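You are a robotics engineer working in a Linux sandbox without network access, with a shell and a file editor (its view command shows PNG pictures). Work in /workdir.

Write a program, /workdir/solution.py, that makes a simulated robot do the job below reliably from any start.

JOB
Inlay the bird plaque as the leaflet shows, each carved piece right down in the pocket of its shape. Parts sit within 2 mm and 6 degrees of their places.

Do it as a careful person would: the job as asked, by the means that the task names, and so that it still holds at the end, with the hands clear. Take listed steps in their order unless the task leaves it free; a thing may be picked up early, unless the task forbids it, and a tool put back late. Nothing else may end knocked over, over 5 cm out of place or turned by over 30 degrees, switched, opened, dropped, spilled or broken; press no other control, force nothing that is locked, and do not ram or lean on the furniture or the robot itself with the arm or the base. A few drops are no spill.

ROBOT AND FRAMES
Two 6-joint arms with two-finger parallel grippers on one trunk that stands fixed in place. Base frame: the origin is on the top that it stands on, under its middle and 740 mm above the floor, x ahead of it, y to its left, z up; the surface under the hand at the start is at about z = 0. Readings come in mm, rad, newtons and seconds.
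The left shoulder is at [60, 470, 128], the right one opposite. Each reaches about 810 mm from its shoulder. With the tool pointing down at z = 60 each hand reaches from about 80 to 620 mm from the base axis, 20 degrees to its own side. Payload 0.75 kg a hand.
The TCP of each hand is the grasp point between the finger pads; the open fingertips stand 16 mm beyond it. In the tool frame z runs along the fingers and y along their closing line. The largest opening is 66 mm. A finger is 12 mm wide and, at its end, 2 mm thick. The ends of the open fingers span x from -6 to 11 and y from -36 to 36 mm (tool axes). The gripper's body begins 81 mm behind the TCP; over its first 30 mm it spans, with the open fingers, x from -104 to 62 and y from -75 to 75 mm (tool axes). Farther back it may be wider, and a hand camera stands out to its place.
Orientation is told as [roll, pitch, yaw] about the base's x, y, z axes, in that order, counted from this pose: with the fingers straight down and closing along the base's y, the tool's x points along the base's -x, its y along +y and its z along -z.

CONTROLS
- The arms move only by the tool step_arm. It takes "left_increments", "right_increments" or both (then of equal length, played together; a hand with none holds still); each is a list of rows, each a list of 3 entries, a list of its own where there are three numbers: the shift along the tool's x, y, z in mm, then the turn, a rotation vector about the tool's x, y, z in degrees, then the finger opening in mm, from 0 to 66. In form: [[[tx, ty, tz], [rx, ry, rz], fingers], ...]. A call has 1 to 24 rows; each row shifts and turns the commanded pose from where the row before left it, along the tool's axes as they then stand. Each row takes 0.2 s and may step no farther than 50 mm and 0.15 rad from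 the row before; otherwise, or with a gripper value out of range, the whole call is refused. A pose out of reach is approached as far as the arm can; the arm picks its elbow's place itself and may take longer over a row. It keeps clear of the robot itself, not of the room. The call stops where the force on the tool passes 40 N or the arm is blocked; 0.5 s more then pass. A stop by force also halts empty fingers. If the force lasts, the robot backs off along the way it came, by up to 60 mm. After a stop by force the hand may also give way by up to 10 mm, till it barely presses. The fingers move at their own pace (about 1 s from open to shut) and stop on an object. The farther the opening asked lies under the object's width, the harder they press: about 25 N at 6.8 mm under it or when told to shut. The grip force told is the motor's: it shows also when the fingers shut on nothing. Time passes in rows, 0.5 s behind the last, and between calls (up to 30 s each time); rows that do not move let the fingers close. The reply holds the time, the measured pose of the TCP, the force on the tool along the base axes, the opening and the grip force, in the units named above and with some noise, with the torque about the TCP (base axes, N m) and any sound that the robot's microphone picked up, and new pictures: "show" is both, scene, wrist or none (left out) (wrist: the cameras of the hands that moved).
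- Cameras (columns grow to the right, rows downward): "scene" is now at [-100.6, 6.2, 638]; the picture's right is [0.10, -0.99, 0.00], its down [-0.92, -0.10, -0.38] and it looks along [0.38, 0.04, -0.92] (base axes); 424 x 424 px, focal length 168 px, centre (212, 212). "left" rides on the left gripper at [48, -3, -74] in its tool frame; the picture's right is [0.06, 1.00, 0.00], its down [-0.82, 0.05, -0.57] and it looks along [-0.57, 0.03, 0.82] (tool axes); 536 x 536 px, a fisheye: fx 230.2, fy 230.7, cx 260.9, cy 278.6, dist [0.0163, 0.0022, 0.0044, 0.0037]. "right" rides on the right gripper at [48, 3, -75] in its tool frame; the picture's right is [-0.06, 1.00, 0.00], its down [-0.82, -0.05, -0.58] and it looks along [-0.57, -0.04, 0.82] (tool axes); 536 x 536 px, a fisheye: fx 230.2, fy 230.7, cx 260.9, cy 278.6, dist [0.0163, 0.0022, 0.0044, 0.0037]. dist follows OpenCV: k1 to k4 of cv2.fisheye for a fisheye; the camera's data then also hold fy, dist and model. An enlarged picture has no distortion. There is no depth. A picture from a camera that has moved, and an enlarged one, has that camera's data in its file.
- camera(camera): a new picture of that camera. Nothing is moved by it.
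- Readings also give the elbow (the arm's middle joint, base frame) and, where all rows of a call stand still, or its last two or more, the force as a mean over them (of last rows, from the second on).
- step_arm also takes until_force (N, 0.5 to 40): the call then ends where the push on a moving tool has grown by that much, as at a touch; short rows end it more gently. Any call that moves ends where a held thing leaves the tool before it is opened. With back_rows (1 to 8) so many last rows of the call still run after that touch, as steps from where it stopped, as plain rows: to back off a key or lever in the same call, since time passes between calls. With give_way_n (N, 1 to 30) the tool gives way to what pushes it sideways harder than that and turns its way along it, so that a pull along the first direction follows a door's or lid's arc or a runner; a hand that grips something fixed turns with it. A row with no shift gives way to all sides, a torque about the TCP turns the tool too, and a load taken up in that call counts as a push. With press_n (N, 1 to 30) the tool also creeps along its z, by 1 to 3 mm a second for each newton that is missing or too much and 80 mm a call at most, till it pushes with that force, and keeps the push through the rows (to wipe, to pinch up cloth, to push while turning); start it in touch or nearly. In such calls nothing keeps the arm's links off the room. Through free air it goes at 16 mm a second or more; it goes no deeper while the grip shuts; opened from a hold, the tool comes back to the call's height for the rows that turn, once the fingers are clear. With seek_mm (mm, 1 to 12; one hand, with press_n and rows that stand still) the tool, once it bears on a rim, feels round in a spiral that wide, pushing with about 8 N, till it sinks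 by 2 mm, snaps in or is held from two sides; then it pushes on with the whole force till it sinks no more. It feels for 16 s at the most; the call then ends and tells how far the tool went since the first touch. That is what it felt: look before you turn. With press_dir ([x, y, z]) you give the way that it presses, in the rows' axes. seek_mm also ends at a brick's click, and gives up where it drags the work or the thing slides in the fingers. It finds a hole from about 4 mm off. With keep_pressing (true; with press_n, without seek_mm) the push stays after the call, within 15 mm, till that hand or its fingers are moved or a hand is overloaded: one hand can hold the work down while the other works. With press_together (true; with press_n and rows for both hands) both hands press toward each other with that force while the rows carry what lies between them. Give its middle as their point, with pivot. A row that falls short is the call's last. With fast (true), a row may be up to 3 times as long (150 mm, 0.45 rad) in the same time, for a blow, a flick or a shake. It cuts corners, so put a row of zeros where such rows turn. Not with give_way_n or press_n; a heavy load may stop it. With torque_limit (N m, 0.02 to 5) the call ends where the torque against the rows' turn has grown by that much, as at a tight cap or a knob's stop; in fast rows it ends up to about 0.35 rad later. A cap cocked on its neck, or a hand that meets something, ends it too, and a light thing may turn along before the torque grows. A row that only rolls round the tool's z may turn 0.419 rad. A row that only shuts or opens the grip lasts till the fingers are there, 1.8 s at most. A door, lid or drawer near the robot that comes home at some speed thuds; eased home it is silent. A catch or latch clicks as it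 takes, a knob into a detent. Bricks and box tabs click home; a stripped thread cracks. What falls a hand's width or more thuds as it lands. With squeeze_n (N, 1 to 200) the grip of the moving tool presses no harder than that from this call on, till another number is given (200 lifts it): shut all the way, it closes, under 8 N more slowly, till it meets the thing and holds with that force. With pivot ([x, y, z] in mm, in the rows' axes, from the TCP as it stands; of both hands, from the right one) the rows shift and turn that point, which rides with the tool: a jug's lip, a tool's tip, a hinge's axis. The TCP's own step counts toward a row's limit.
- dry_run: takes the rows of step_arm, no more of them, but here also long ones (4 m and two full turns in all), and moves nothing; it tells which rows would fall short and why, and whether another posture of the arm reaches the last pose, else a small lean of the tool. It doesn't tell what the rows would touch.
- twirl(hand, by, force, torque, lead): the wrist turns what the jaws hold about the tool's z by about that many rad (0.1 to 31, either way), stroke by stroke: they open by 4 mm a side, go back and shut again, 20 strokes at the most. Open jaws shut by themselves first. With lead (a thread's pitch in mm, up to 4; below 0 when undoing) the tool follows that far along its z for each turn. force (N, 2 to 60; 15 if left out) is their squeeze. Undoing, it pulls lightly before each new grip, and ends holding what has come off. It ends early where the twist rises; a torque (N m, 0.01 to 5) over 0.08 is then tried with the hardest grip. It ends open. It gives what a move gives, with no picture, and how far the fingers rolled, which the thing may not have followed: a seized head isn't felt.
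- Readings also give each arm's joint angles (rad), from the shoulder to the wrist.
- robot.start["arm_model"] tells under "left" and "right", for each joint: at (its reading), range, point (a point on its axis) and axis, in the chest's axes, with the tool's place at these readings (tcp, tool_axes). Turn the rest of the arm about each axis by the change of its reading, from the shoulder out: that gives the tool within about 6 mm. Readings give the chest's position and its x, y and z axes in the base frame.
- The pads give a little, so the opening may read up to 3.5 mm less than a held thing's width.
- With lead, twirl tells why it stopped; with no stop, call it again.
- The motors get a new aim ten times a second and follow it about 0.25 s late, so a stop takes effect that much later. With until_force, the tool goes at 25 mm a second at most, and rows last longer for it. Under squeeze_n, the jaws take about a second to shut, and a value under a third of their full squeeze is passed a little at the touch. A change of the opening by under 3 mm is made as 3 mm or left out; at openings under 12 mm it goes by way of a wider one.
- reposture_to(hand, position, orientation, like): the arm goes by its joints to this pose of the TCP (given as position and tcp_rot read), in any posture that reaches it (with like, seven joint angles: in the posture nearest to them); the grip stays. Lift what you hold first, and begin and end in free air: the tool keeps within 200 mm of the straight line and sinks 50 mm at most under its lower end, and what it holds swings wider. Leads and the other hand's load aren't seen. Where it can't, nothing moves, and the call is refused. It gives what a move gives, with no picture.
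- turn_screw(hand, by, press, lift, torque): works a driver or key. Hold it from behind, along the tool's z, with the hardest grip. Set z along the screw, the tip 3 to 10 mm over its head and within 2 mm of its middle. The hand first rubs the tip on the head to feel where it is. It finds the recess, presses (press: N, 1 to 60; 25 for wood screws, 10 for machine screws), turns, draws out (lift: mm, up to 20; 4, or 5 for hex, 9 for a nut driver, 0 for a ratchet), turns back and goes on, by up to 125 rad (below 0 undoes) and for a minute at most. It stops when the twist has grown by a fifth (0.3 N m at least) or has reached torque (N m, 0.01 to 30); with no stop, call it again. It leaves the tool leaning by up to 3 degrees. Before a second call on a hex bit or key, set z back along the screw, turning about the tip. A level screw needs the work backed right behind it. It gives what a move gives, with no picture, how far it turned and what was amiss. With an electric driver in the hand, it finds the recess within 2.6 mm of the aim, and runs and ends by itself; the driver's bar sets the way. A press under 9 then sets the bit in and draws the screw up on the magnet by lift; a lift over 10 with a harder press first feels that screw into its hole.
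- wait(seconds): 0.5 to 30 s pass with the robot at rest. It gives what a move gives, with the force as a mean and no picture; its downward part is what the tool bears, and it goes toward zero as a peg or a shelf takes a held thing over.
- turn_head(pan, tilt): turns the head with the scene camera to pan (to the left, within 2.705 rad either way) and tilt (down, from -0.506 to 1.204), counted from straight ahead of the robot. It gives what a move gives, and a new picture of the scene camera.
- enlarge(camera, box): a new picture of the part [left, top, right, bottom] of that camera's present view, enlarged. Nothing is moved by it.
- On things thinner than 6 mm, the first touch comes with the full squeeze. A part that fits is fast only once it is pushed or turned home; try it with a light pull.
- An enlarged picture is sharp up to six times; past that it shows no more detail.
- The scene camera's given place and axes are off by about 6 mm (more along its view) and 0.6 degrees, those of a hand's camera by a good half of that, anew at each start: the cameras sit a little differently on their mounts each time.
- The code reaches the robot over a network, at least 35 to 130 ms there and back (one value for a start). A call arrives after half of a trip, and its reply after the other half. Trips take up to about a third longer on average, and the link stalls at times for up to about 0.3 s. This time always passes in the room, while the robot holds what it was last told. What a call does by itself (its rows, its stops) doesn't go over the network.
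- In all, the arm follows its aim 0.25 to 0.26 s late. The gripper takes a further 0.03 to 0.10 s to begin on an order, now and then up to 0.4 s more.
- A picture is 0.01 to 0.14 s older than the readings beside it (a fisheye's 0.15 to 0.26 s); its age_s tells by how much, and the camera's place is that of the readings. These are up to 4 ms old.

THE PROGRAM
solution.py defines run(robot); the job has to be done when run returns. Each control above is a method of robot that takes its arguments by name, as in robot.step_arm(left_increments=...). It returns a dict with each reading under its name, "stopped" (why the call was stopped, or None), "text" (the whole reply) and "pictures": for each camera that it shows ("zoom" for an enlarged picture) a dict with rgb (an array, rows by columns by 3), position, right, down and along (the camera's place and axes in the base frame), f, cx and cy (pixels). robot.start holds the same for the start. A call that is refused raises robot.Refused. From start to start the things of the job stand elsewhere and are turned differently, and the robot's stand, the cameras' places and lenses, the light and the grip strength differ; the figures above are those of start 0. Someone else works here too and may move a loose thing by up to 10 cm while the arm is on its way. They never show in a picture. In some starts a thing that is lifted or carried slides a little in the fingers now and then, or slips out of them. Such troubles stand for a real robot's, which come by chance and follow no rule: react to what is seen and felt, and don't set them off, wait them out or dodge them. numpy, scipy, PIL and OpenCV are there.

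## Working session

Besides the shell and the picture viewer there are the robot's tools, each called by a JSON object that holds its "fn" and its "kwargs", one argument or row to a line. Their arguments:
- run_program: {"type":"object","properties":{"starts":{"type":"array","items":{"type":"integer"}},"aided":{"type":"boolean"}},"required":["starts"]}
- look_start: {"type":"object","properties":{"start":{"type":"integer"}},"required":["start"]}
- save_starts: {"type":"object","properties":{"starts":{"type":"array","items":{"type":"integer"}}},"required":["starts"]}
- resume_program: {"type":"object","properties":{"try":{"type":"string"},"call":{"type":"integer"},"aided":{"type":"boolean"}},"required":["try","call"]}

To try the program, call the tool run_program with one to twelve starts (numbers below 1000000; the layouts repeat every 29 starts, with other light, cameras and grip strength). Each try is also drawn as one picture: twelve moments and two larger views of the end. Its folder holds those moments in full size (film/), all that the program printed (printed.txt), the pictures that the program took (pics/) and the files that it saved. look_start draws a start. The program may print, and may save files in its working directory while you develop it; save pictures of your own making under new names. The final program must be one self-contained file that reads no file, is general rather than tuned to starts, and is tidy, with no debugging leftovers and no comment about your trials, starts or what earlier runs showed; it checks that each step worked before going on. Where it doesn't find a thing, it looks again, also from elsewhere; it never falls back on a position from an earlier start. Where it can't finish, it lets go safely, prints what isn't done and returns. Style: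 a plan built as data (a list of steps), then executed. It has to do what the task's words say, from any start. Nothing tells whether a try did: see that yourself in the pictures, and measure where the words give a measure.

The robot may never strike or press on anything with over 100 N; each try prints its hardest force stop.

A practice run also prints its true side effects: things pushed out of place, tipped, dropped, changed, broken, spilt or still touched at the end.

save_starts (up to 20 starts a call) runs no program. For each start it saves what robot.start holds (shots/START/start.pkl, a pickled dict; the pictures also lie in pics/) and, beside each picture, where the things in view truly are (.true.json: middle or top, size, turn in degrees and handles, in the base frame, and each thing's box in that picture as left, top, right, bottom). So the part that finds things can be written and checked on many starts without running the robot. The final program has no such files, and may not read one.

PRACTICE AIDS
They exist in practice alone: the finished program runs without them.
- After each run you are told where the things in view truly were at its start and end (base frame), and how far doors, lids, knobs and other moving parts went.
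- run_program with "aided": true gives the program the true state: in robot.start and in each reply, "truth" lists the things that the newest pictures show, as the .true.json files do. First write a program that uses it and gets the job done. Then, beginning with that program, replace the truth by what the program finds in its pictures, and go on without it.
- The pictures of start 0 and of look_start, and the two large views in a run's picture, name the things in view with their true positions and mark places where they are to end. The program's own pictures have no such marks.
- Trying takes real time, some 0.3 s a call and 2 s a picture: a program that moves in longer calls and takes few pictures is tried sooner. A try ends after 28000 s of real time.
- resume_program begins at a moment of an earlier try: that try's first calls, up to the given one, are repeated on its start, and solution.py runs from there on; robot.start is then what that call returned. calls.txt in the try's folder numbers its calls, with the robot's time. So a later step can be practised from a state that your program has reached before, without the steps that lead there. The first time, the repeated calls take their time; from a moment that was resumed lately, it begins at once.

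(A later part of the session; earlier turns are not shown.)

View /workdir/pics/m.png

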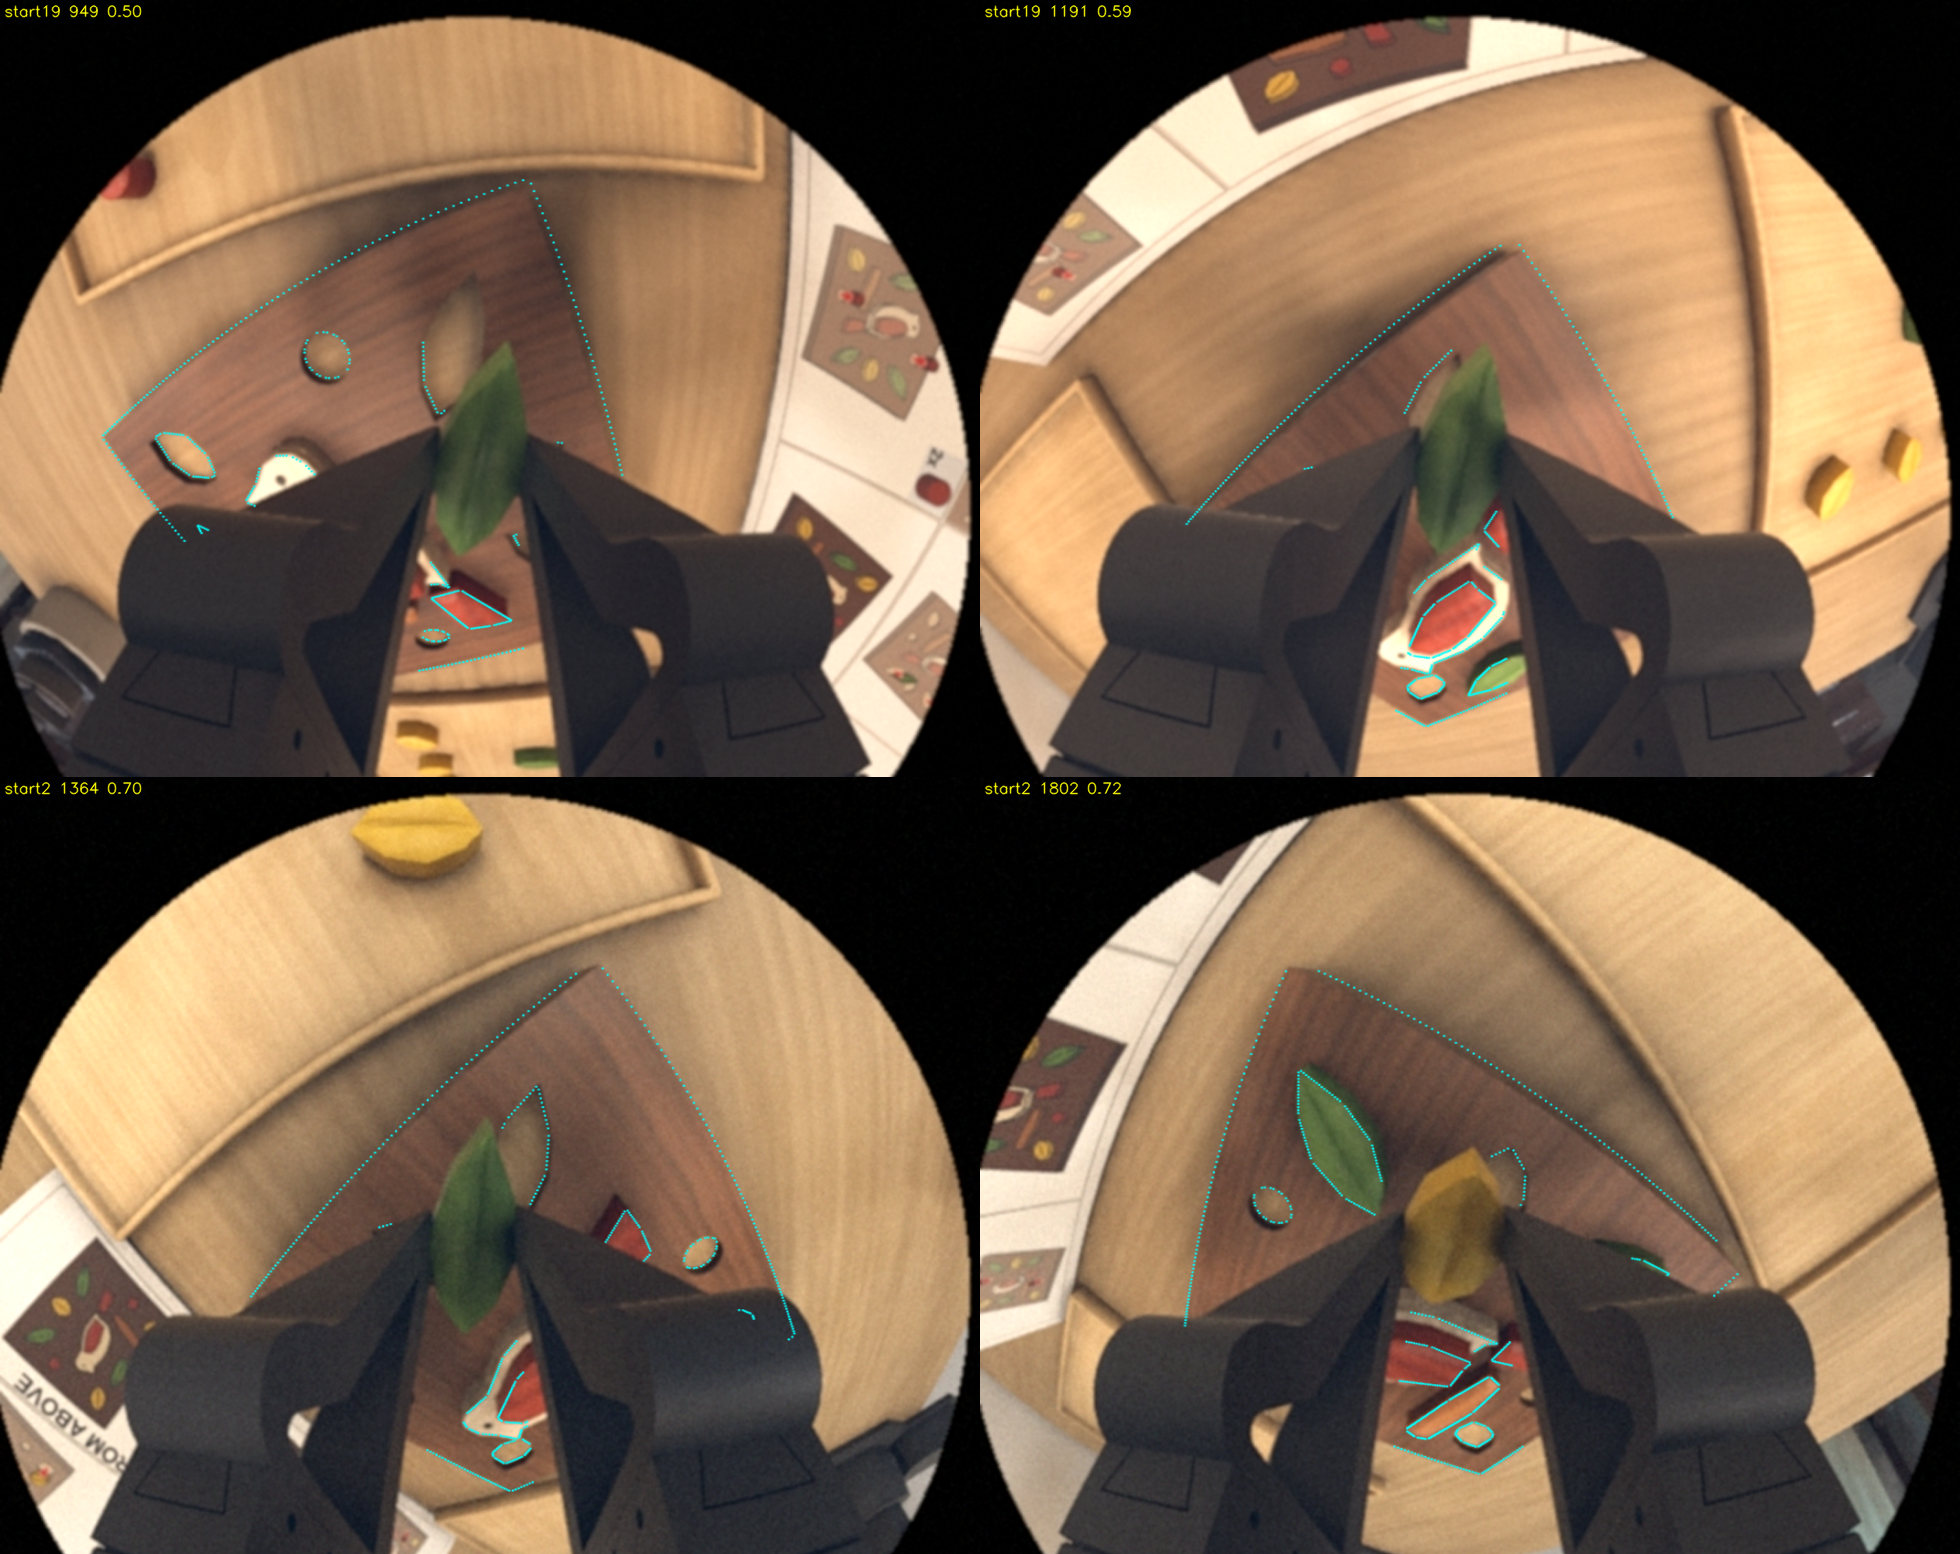

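```bash
cd /workdir && ls -la . src dev && cat dev/build.sh && wc -l src/*.py && cat src/a_geometry.py src/b_shapes.py
```

```text
.:
total 100
drwxr-xr-x  9 agent agent  4096 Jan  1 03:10 .
drwxr-xr-x 22 root  root   4096 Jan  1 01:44 ..
drwxr-xr-x  2 agent agent  4096 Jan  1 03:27 __pycache__
drwxr-xr-x  2 agent agent  4096 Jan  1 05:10 dev
drwxr-xr-x  2 agent agent  4096 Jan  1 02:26 pics
drwxr-xr-x 32 agent agent  4096 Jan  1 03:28 runs
drwxr-xr-x 31 agent agent  4096 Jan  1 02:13 shots
-rw-r--r--  1 agent agent 64442 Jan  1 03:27 solution.py
drwxr-xr-x  2 agent agent  4096 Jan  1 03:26 src
drwxr-xr-x  3 agent agent  4096 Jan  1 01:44 start0

dev:
total 596
drwxr-xr-x 2 agent agent   4096 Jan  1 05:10 .
drwxr-xr-x 9 agent agent   4096 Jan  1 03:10 ..
-rw-r--r-- 1 agent agent    904 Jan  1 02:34 a1.py
-rw-r--r-- 1 agent agent    474 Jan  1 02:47 a2.py
-rw-r--r-- 1 agent agent   4980 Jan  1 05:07 ba.py
-rwxr-xr-x 1 agent agent    109 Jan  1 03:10 build.sh
-rw-r--r-- 1 agent agent   1161 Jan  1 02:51 c1.py
-rw-r--r-- 1 agent agent   2048 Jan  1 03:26 dbg.py
-rw-r--r-- 1 agent agent    500 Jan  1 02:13 dev_list.py
-rw-r--r-- 1 agent agent   1197 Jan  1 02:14 e1.py
-rw-r--r-- 1 agent agent    424 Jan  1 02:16 e2.py
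-rw-r--r-- 1 agent agent   1938 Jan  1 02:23 e3.py
-rw-r--r-- 1 agent agent   1242 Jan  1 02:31 e4.py
-rw-r--r-- 1 agent agent    819 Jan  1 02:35 e5.py
-rw-r--r-- 1 agent agent   2272 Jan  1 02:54 e6.py
-rw-r--r-- 1 agent agent   1258 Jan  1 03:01 e7.py
-rw-r--r-- 1 agent agent   3750 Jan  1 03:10 e8.py
-rw-r--r-- 1 agent agent   2810 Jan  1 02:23 explib.py
-rw-r--r-- 1 agent agent   1112 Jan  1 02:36 f1.py
-rw-r--r-- 1 agent agent    241 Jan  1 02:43 f2.py
-rw-r--r-- 1 agent agent   3153 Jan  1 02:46 f3.py
-rw-r--r-- 1 agent agent   1689 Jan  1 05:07 gather.py
-rw-r--r-- 1 agent agent    926 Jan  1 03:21 k1.py
-rw-r--r-- 1 agent agent    775 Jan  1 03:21 k2.py
-rw-r--r-- 1 agent agent    779 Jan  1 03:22 k3.py
-rw-r--r-- 1 agent agent    981 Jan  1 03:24 k4.py
-rw-r--r-- 1 agent agent   1317 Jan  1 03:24 k5.py
-rw-r--r-- 1 agent agent   2033 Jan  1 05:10 k6.py
-rw-r--r-- 1 agent agent    687 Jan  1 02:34 lib.py
-rw-r--r-- 1 agent agent    359 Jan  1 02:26 m1.py
-rw-r--r-- 1 agent agent   1690 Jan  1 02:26 m2.py
-rw-r--r-- 1 agent agent   4021 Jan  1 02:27 m3.py
-rw-r--r-- 1 agent agent   4666 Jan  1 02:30 m3b.py
-rw-r--r-- 1 agent agent   1686 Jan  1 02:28 m4.py
-rw-r--r-- 1 agent agent   5850 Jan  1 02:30 m5.py
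-rw-r--r-- 1 agent agent    593 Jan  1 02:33 m6.py
-rw-r--r-- 1 agent agent    702 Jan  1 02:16 mont.py
-rw-r--r-- 1 agent agent   1347 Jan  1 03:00 p1.py
-rw-r--r-- 1 agent agent  10496 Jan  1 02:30 pieces.pkl
-rw-r--r-- 1 agent agent   3396 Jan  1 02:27 pockets.pkl
-rw-r--r-- 1 agent agent   3396 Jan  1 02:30 pockets2.pkl
-rw-r--r-- 1 agent agent   1142 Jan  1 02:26 poses23.pkl
-rw-r--r-- 1 agent agent   1007 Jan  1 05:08 put.py
-rw-r--r-- 1 agent agent   1777 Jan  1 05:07 shapes.pkl
-rw-r--r-- 1 agent agent   1574 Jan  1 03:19 show.py
-rw-r--r-- 1 agent agent    779 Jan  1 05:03 sum.py
-rw-r--r-- 1 agent agent    234 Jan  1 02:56 v1.py
-rw-r--r-- 1 agent agent   1456 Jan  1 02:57 v2.py
-rw-r--r-- 1 agent agent   2674 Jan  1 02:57 v3.py
-rw-r--r-- 1 agent agent 384330 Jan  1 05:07 views14.pkl
-rw-r--r-- 1 agent agent   3529 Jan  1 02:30 vis0.py

src:
total 80
drwxr-xr-x 2 agent agent  4096 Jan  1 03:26 .
drwxr-xr-x 9 agent agent  4096 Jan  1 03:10 ..
-rw-r--r-- 1 agent agent  3409 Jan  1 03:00 a_geometry.py
-rw-r--r-- 1 agent agent 11473 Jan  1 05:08 b_shapes.py
-rw-r--r-- 1 agent agent 12200 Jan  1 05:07 c_vision.py
-rw-r--r-- 1 agent agent  9179 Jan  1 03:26 d_arms.py
-rw-r--r-- 1 agent agent  5800 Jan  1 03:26 e_table.py
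-rw-r--r-- 1 agent agent  6504 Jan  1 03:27 f_planning.py
-rw-r--r-- 1 agent agent 10583 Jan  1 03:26 g_skills.py
-rw-r--r-- 1 agent agent  3791 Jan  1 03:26 h_job.py
#!/bin/bash
cd /workdir; cat src/[a-y]_*.py "$@" dev/dbg.py > solution.py; python3 -m py_compile solution.py
  106 src/a_geometry.py
  246 src/b_shapes.py
  230 src/c_vision.py
  180 src/d_arms.py
  114 src/e_table.py
  133 src/f_planning.py
  233 src/g_skills.py
   89 src/h_job.py
 1331 total
import functools
import itertools
from dataclasses import dataclass

import cv2
import numpy as np
from numpy.lib.stride_tricks import sliding_window_view
from scipy.ndimage import map_coordinates, maximum_filter, median_filter
from scipy.spatial.transform import Rotation

# ----------------------------------------------------------------------------- geometry
# Lengths are in mm and angles in rad. A pose is a 4 x 4 matrix.

inv = np.linalg.inv
norm = np.linalg.norm
DEG = np.pi / 180


def pose(shift=(0, 0, 0), turn=(0, 0, 0)):
    """The pose with this origin and this rotation vector."""
    matrix = np.eye(4)
    matrix[:3, :3] = cv2.Rodrigues(np.array(turn, float))[0]
    matrix[:3, 3] = shift
    return matrix


def flat_pose(x, y, z, yaw):
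    return pose((x, y, z), (0, 0, yaw))


def turn_of(matrix):
    return Rotation.from_matrix(matrix[:3, :3]).as_rotvec()


def yaw_of(matrix):
    return np.arctan2(matrix[1, 0] - matrix[0, 1], matrix[0, 0] + matrix[1, 1])


def tilt_of(matrix):
    return np.arccos(np.clip(matrix[2, 2], -1, 1))


def carry(matrix, points):
    return np.asarray(points, float) @ matrix[:3, :3].T + matrix[:3, 3]


def raised(matrix, height):
    return pose((0, 0, height)) @ matrix


def between(start, end, share):
    return pose(share * (end[:3, 3] - start[:3, 3])) @ start @ pose(turn=share * turn_of(inv(start) @ end))


def apart(first, second, radius=30):
    """How far a thing of this radius moves from one pose to the other."""
    return np.hypot(norm(first[:3, 3] - second[:3, 3]), radius * norm(turn_of(inv(first) @ second)))


def wrap(angle):
    return (angle + np.pi) % (2 * np.pi) - np.pi


def unit(vectors):
    return vectors / (norm(vectors, axis=-1, keepdims=True) + 1e-12)


def at_height(points, z):
    return np.column_stack([points, np.broadcast_to(z, len(points))])


def inward_normals(polygon):
    sides = unit(np.roll(polygon, -1, 0) - polygon)
    return np.column_stack([-sides[:, 1], sides[:, 0]])


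def inset(polygon, margin):
    """An anticlockwise polygon with every side moved inward by the margin."""
    after = inward_normals(polygon)
    before = np.roll(after, 1, 0)
    return polygon + margin * (after + before) / (1 + (after * before).sum(1))[:, None]


def depth_inside(polygon, points):
    """How far each point lies inside the polygon (below zero: outside)."""
    sides = np.roll(polygon, -1, 0) - polygon
    offsets = points[:, None, :2] - polygon
    share = np.clip((offsets * sides).sum(2) / (sides ** 2).sum(1), 0, 1)
    distance = norm(offsets - share[..., None] * sides, axis=2).min(1)
    spans = (offsets[..., 1] >= 0) != (offsets[..., 1] >= sides[:, 1])
    left = (sides[:, 0] * offsets[..., 1] - sides[:, 1] * offsets[..., 0] > 0) == (sides[:, 1] > 0)
    return np.where((spans & left).sum(1) % 2 == 1, distance, -distance)


def along_sides(polygon, spacing, trim=0.6):
    """Points spread along a polygon's sides, clear of the corners, and the side of each."""
    points, sides = [], []
    for index, (start, end) in enumerate(zip(polygon, np.roll(polygon, -1, 0))):
        length = norm(end - start)
        count = max(1, round((length - 2 * trim) / spacing))
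        reach = trim + (np.arange(count) + 0.5) / count * (length - 2 * trim)
        points.append(start + np.outer(reach / length, end - start))
        sides += [index] * count
    return np.vstack(points), np.array(sides)


# ----------------------------------------------------------------------------- the kit's shapes

CLEARANCE = 0.46
POCKET_DEPTH = 5.55

POCKET_OUTLINES = {
    "body": [(-29.92, 32.54), (-23.21, 24.58), (-24.97, 4.55), (-22.72, -8.25), (-15.51, -24.92),
             (-7.15, -32.75), (1.64, -38.50), (18.37, -36.13), (25.84, -38.06), (29.53, -43.66),
             (27.99, -12.62), (24.52, -1.73), (10.12, 19.72), (6.53, 36.67), (3.23, 41.91), (-3.19, 44.57),
             (-11.54, 43.45), (-19.04, 37.62)],
    "wing": [(-2.64, 27.37), (-6.95, 27.33), (-14.63, 21.52), (-15.70, 9.49), (-13.17, -1.27), (-2.56, -24.38),
             (10.21, -23.16), (16.18, -23.70), (15.26, -4.68), (12.08, 4.97)],
    "tail": [(-13.80, 15.89), (-6.54, -12.72), (5.11, -14.61), (16.30, -14.56), (1.88, 15.96)],
    "branch": [(-28.64, 11.65), (-31.90, 3.53), (-29.61, -3.23), (6.85, -9.42), (32.29, -8.59), (35.83, 0.28),
               (8.36, 6.59)],
    "long leaf": [(29.23, -0.25), (15.27, 7.71), (-0.08, 11.26), (-16.26, 7.50), (-27.34, -0.39),
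                  (-16.64, -7.83), (-2.22, -10.92), (12.76, -8.33)],
    "short leaf": [(20.07, 0.73), (8.85, 10.41), (-3.35, 12.71), (-13.64, 7.97), (-19.08, 0.73),
                   (-12.13, -8.80), (0.06, -13.32), (12.58, -8.50)],
    "berry": [(9.61 * np.cos(k * np.pi / 8), 9.61 * np.sin(k * np.pi / 8)) for k in range(16)],
}
# Each piece's carved top: how far it lies within the pocket's outline, and the height at which its
# edge shows on the far side and on the near side.
TOPS = {"body": (0.51, 19.56, 19.81), "wing": (0.48, 16.87, 17.01), "tail": (0.33, 17.90, 18.21),
        "branch": (0.40, 17.35, 16.45), "long leaf": (0.37, 17.01, 17.28), "short leaf": (0.29, 16.84, 16.92),
        "berry": (0.38, 16.79, 17.11)}
# Colours against the table's wood, as logarithms of red over green, blue over green, and green.
RED, WALNUT = (0.52, 0.15, -0.72), (0.2, 0.1, -0.6)
TINTS = {"body": (-0.07, 0.14, 0.19), "wing": RED, "tail": RED, "berry": RED, "branch": (0.24, -0.09, -0.41),
         "long leaf": (-0.35, -0.28, -0.25), "short leaf": (0.0, -0.45, 0.06)}
PLAQUE_HALF, PLAQUE_HEIGHT = 105.0, 24.0
TRAY_FLOOR = 6.3

# name: (kind of piece, x, y, yaw in degrees), from the plaque's middle, the bird's head toward +y
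POCKETS = {
    "body": ("body", -7.53, 13.47, 0.0),
    "wing": ("wing", 0.37, 4.77, 0.0),
    "tail": ("tail", 22.78, -48.04, 0.0),
    "branch": ("branch", -36.39, -39.39, 0.0),
    "left long leaf": ("long leaf", -67.19, 17.79, 102.94),
    "upper long leaf": ("long leaf", 62.34, 61.27, 52.90),
    "lower long leaf": ("long leaf", 69.23, -42.20, -52.17),
    "upper short leaf": ("short leaf", -66.10, 72.52, 126.59),
    "right short leaf": ("short leaf", 68.55, 7.86, 11.61),
    "lower short leaf": ("short leaf", -66.57, -74.13, -143.31),
    "upper berry": ("berry", 19.97, 77.91, 0.0),
    "lower berry": ("berry", -12.01, -77.99, 0.0),
}


def kind_of(pocket):
    return POCKETS[pocket][0]


def seat(pocket):
    """The pose of the seated piece in the plaque's frame; the wing's pocket is in the body."""
    _, x, y, yaw = POCKETS[pocket]
    z = PLAQUE_HEIGHT - POCKET_DEPTH
    if pocket == "wing":
        z += TOPS["body"][1] - POCKET_DEPTH
    return flat_pose(x, y, z, yaw * DEG)


def pocket_outline(pocket):
    return carry(seat(pocket), at_height(np.array(POCKET_OUTLINES[kind_of(pocket)]), 0))[:, :2]


@dataclass
class Edges:
    """Points on a model's edges, with the edges' directions.

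    polarity is 1 where the picture is brighter to the left of the direction, -1 where it is
    brighter to the right, and 0 where either may be.
    """
    points: np.ndarray
    directions: np.ndarray
    polarity: np.ndarray

    @staticmethod
    def around(polygon, z, spacing, polarity=0):
        points, sides = along_sides(polygon, spacing)
        directions = unit(np.roll(polygon, -1, 0) - polygon)[sides]
        return Edges(at_height(points, z), at_height(directions, 0), np.full(len(points), polarity))

    @staticmethod
    def join(parts):
        return Edges(*(np.concatenate(column) for column in
                       zip(*((e.points, e.directions, e.polarity) for e in parts))))

    def __getitem__(self, keep):
        return Edges(self.points[keep], self.directions[keep], self.polarity[keep])

    def __len__(self):
        return len(self.points)

    def moved(self, matrix):
        return Edges(carry(matrix, self.points), self.directions @ matrix[:3, :3].T, self.polarity)

    def facing(self, eye):
        """Above zero where the eye is on the outer side of an outline's edge."""
        sight = unit(eye - self.points)
        return sight[:, 0] * self.directions[:, 1] - sight[:, 1] * self.directions[:, 0]


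def sight_at(points, eye, z):
    """Where the lines from the eye through the points cross the height z."""
    return points + (eye - points) * ((z - points[:, 2]) / (eye[2] - points[:, 2]))[:, None]


class Piece:
    """A carved piece: an upright prism whose frame lies in the middle of its underside."""

    def __init__(self, kind):
        self.kind = kind
        margin, self.height, near_height = TOPS[kind]
        self.outline = inset(np.array(POCKET_OUTLINES[kind]), CLEARANCE)
        self.radius = norm(self.outline, axis=1).max()
        self.middle = np.array([0, 0, self.height / 2])
        self.corners = at_height(self.outline, 0)
        spacing = 1.5 if kind == "body" else 1.0
        top = inset(np.array(POCKET_OUTLINES[kind]), margin)
        self.far, self.near = Edges.around(top, self.height, spacing), Edges.around(top, near_height, spacing)
        self.foot = Edges.around(self.outline, 0, spacing)
        self.marks = self.foot[:0]
        if kind == "body":
            wing = pocket_outline("wing") - seat("body")[:2, 3]
            self.marks = Edges.around(wing, self.height, spacing)

    def top(self, eye, least=0.07):
        """The top's edges, but for those that run close beside the foot's."""
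        return Edges.join([self.far[self.far.facing(eye) < 0.015], self.near[self.near.facing(eye) > least]])

    def edges(self, eye):
        """The edges that show from the eye, which is given in the piece's frame."""
        parts = [self.top(eye), self.marks]
        walls = [self.foot[self.foot.facing(eye) > 0.012]]
        facing = -(inward_normals(self.outline) * unit(eye - self.corners)[:, :2]).sum(1)
        heights = np.arange(1.5, self.height - 1, 1.5)
        for corner, this, last in zip(self.outline, facing, np.roll(facing, 1)):
            if this * last < 0 and max(this, last) > 0.05:
                points = at_height(np.tile(corner, (len(heights), 1)), heights)
                walls.append(Edges(points, np.tile([0.0, 0, 1], (len(heights), 1)), np.zeros(len(heights))))
        walls = Edges.join(walls)
        parts.append(walls[depth_inside(self.outline, sight_at(walls.points, eye, self.height)) < -0.15])
        return Edges.join(parts)

    def hides(self, points, eye, margin=1.0):
        """Which points lie behind or within the piece as seen from the eye (all in its frame)."""
        hidden = np.zeros(len(points), bool)
        near = norm(np.cross(points - self.middle, unit(eye - points)), axis=1) < self.radius + 12 + margin
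        for z in np.linspace(0, self.height, 5):
            test = near & (points[:, 2] < z + 1)
            hidden[test] |= depth_inside(self.outline, sight_at(points[test], eye, z)) > -margin
        return hidden


PIECES = {kind: Piece(kind) for kind in POCKET_OUTLINES}


class Plaque:
    """The dark plaque with its pale pocket floors; its frame lies in the middle of its underside."""

    outline = PLAQUE_HALF * np.array([(-1, -1), (1, -1), (1, 1), (-1, 1)], float)
    middle = np.array([0, 0, PLAQUE_HEIGHT])
    height = PLAQUE_HEIGHT
    radius = 150.0

    def __init__(self):
        self.filled = {}
        self.top = Edges.around(self.outline, PLAQUE_HEIGHT, 2.5, -1)
        self.foot = Edges.around(self.outline, 0, 2.5, -1)
        self.outlines = {name: pocket_outline(name) for name in POCKETS if name != "wing"}
        self.rims = {name: Edges.around(outline, PLAQUE_HEIGHT, 1.5, 1)
                     for name, outline in self.outlines.items()}

    def edges(self, eye):
        """The border, the rims of the pale floors and the tops of inlaid pieces, as far as they show."""
        floor = PLAQUE_HEIGHT - POCKET_DEPTH
        parts = [self.top[self.top.facing(eye) < 0], self.foot[self.foot.facing(eye) > 0]]
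        for name, rim in self.rims.items():
            if name not in self.filled:
                near = rim[rim.facing(eye) >= 0]
                far = rim[rim.facing(eye) < 0].moved(pose((0, 0, -POCKET_DEPTH)))
                parts.append(near[depth_inside(self.outlines[name], sight_at(near.points, eye, floor)) > 0.3])
                parts.append(far[depth_inside(self.outlines[name], sight_at(far.points, eye, PLAQUE_HEIGHT)) > 0.5])
        edges = Edges.join(parts)
        parts = [edges[~self.hides(edges.points, eye)]]
        for name, frame in self.filled.items():
            top = PIECES[kind_of(name)].top(carry(inv(frame), eye), 0.2).moved(frame)
            parts.append(top[~self.hides(top.points, eye, but=name)])
        return Edges.join(parts)

    def hides(self, points, eye, but=None):
        """Which points lie behind inlaid pieces."""
        hidden = np.zeros(len(points), bool)
        for name, frame in self.filled.items():
            if name != but:
                into = inv(frame)
                hidden |= PIECES[kind_of(name)].hides(carry(into, points), carry(into, eye), 1.5)
        return hidden

    def place_of(self, pocket):
        """Where a piece belongs; the wing goes by where the body has come to lie."""
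        return self.filled["body"] @ inv(seat("body")) @ seat("wing") if pocket == "wing" else seat(pocket)


class Tray:
    """A shallow wooden tray, known by its rim."""

    outline = np.array([(-145, -130), (145, -130), (145, 130), (-145, 130)], float)
    height = 15.0
    radius = 195.0
    middle = np.array([0, 0, height])
    rim = Edges.around(inset(outline, 2.5), height - 3, 6.0)

    def edges(self, eye):
        return self.rim


class Fingers:
    """The fingertips as the hand's camera sees them, in the tool's frame."""

    TIP = np.array([3.4, 0.0, 16.6])
    PROFILE = np.array([(14.7, 10.3, -10), (8.45, 1.9, 16.6), (8.45, 0.3, 16.6), (-1.6, 0.3, 16.6), (-9.4, 0.3, -30)])
    middle = TIP

    def __init__(self, opening):
        self.opening = opening
        self.profiles = {side: (self.PROFILE + (0, opening / 2, 0)) * (1, side, 1) for side in (1, -1)}

    def edges(self, eye):
        return Edges.join([Edges(np.linspace(start, end, count + 2)[1:-1], np.tile(unit(end - start), (count, 1)),
                                 np.full(count, -side))
                           for side, profile in self.profiles.items()
                           for start, end, count in zip(profile, profile[1:], (20, 2, 10, 24))])

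    def hides(self, points, eye, margin=1.0):
        hidden = np.zeros(len(points), bool)
        for side, profile in self.profiles.items():
            behind = points[:, 1] * side > self.opening / 2 + 0.5
            for first in (0, 2, 3):
                normal = side * unit(np.cross(profile[first] - eye, profile[first + 1] - eye))
                behind &= unit(points - eye) @ normal < margin / norm(self.TIP - eye)
            hidden |= behind
        return hidden
```

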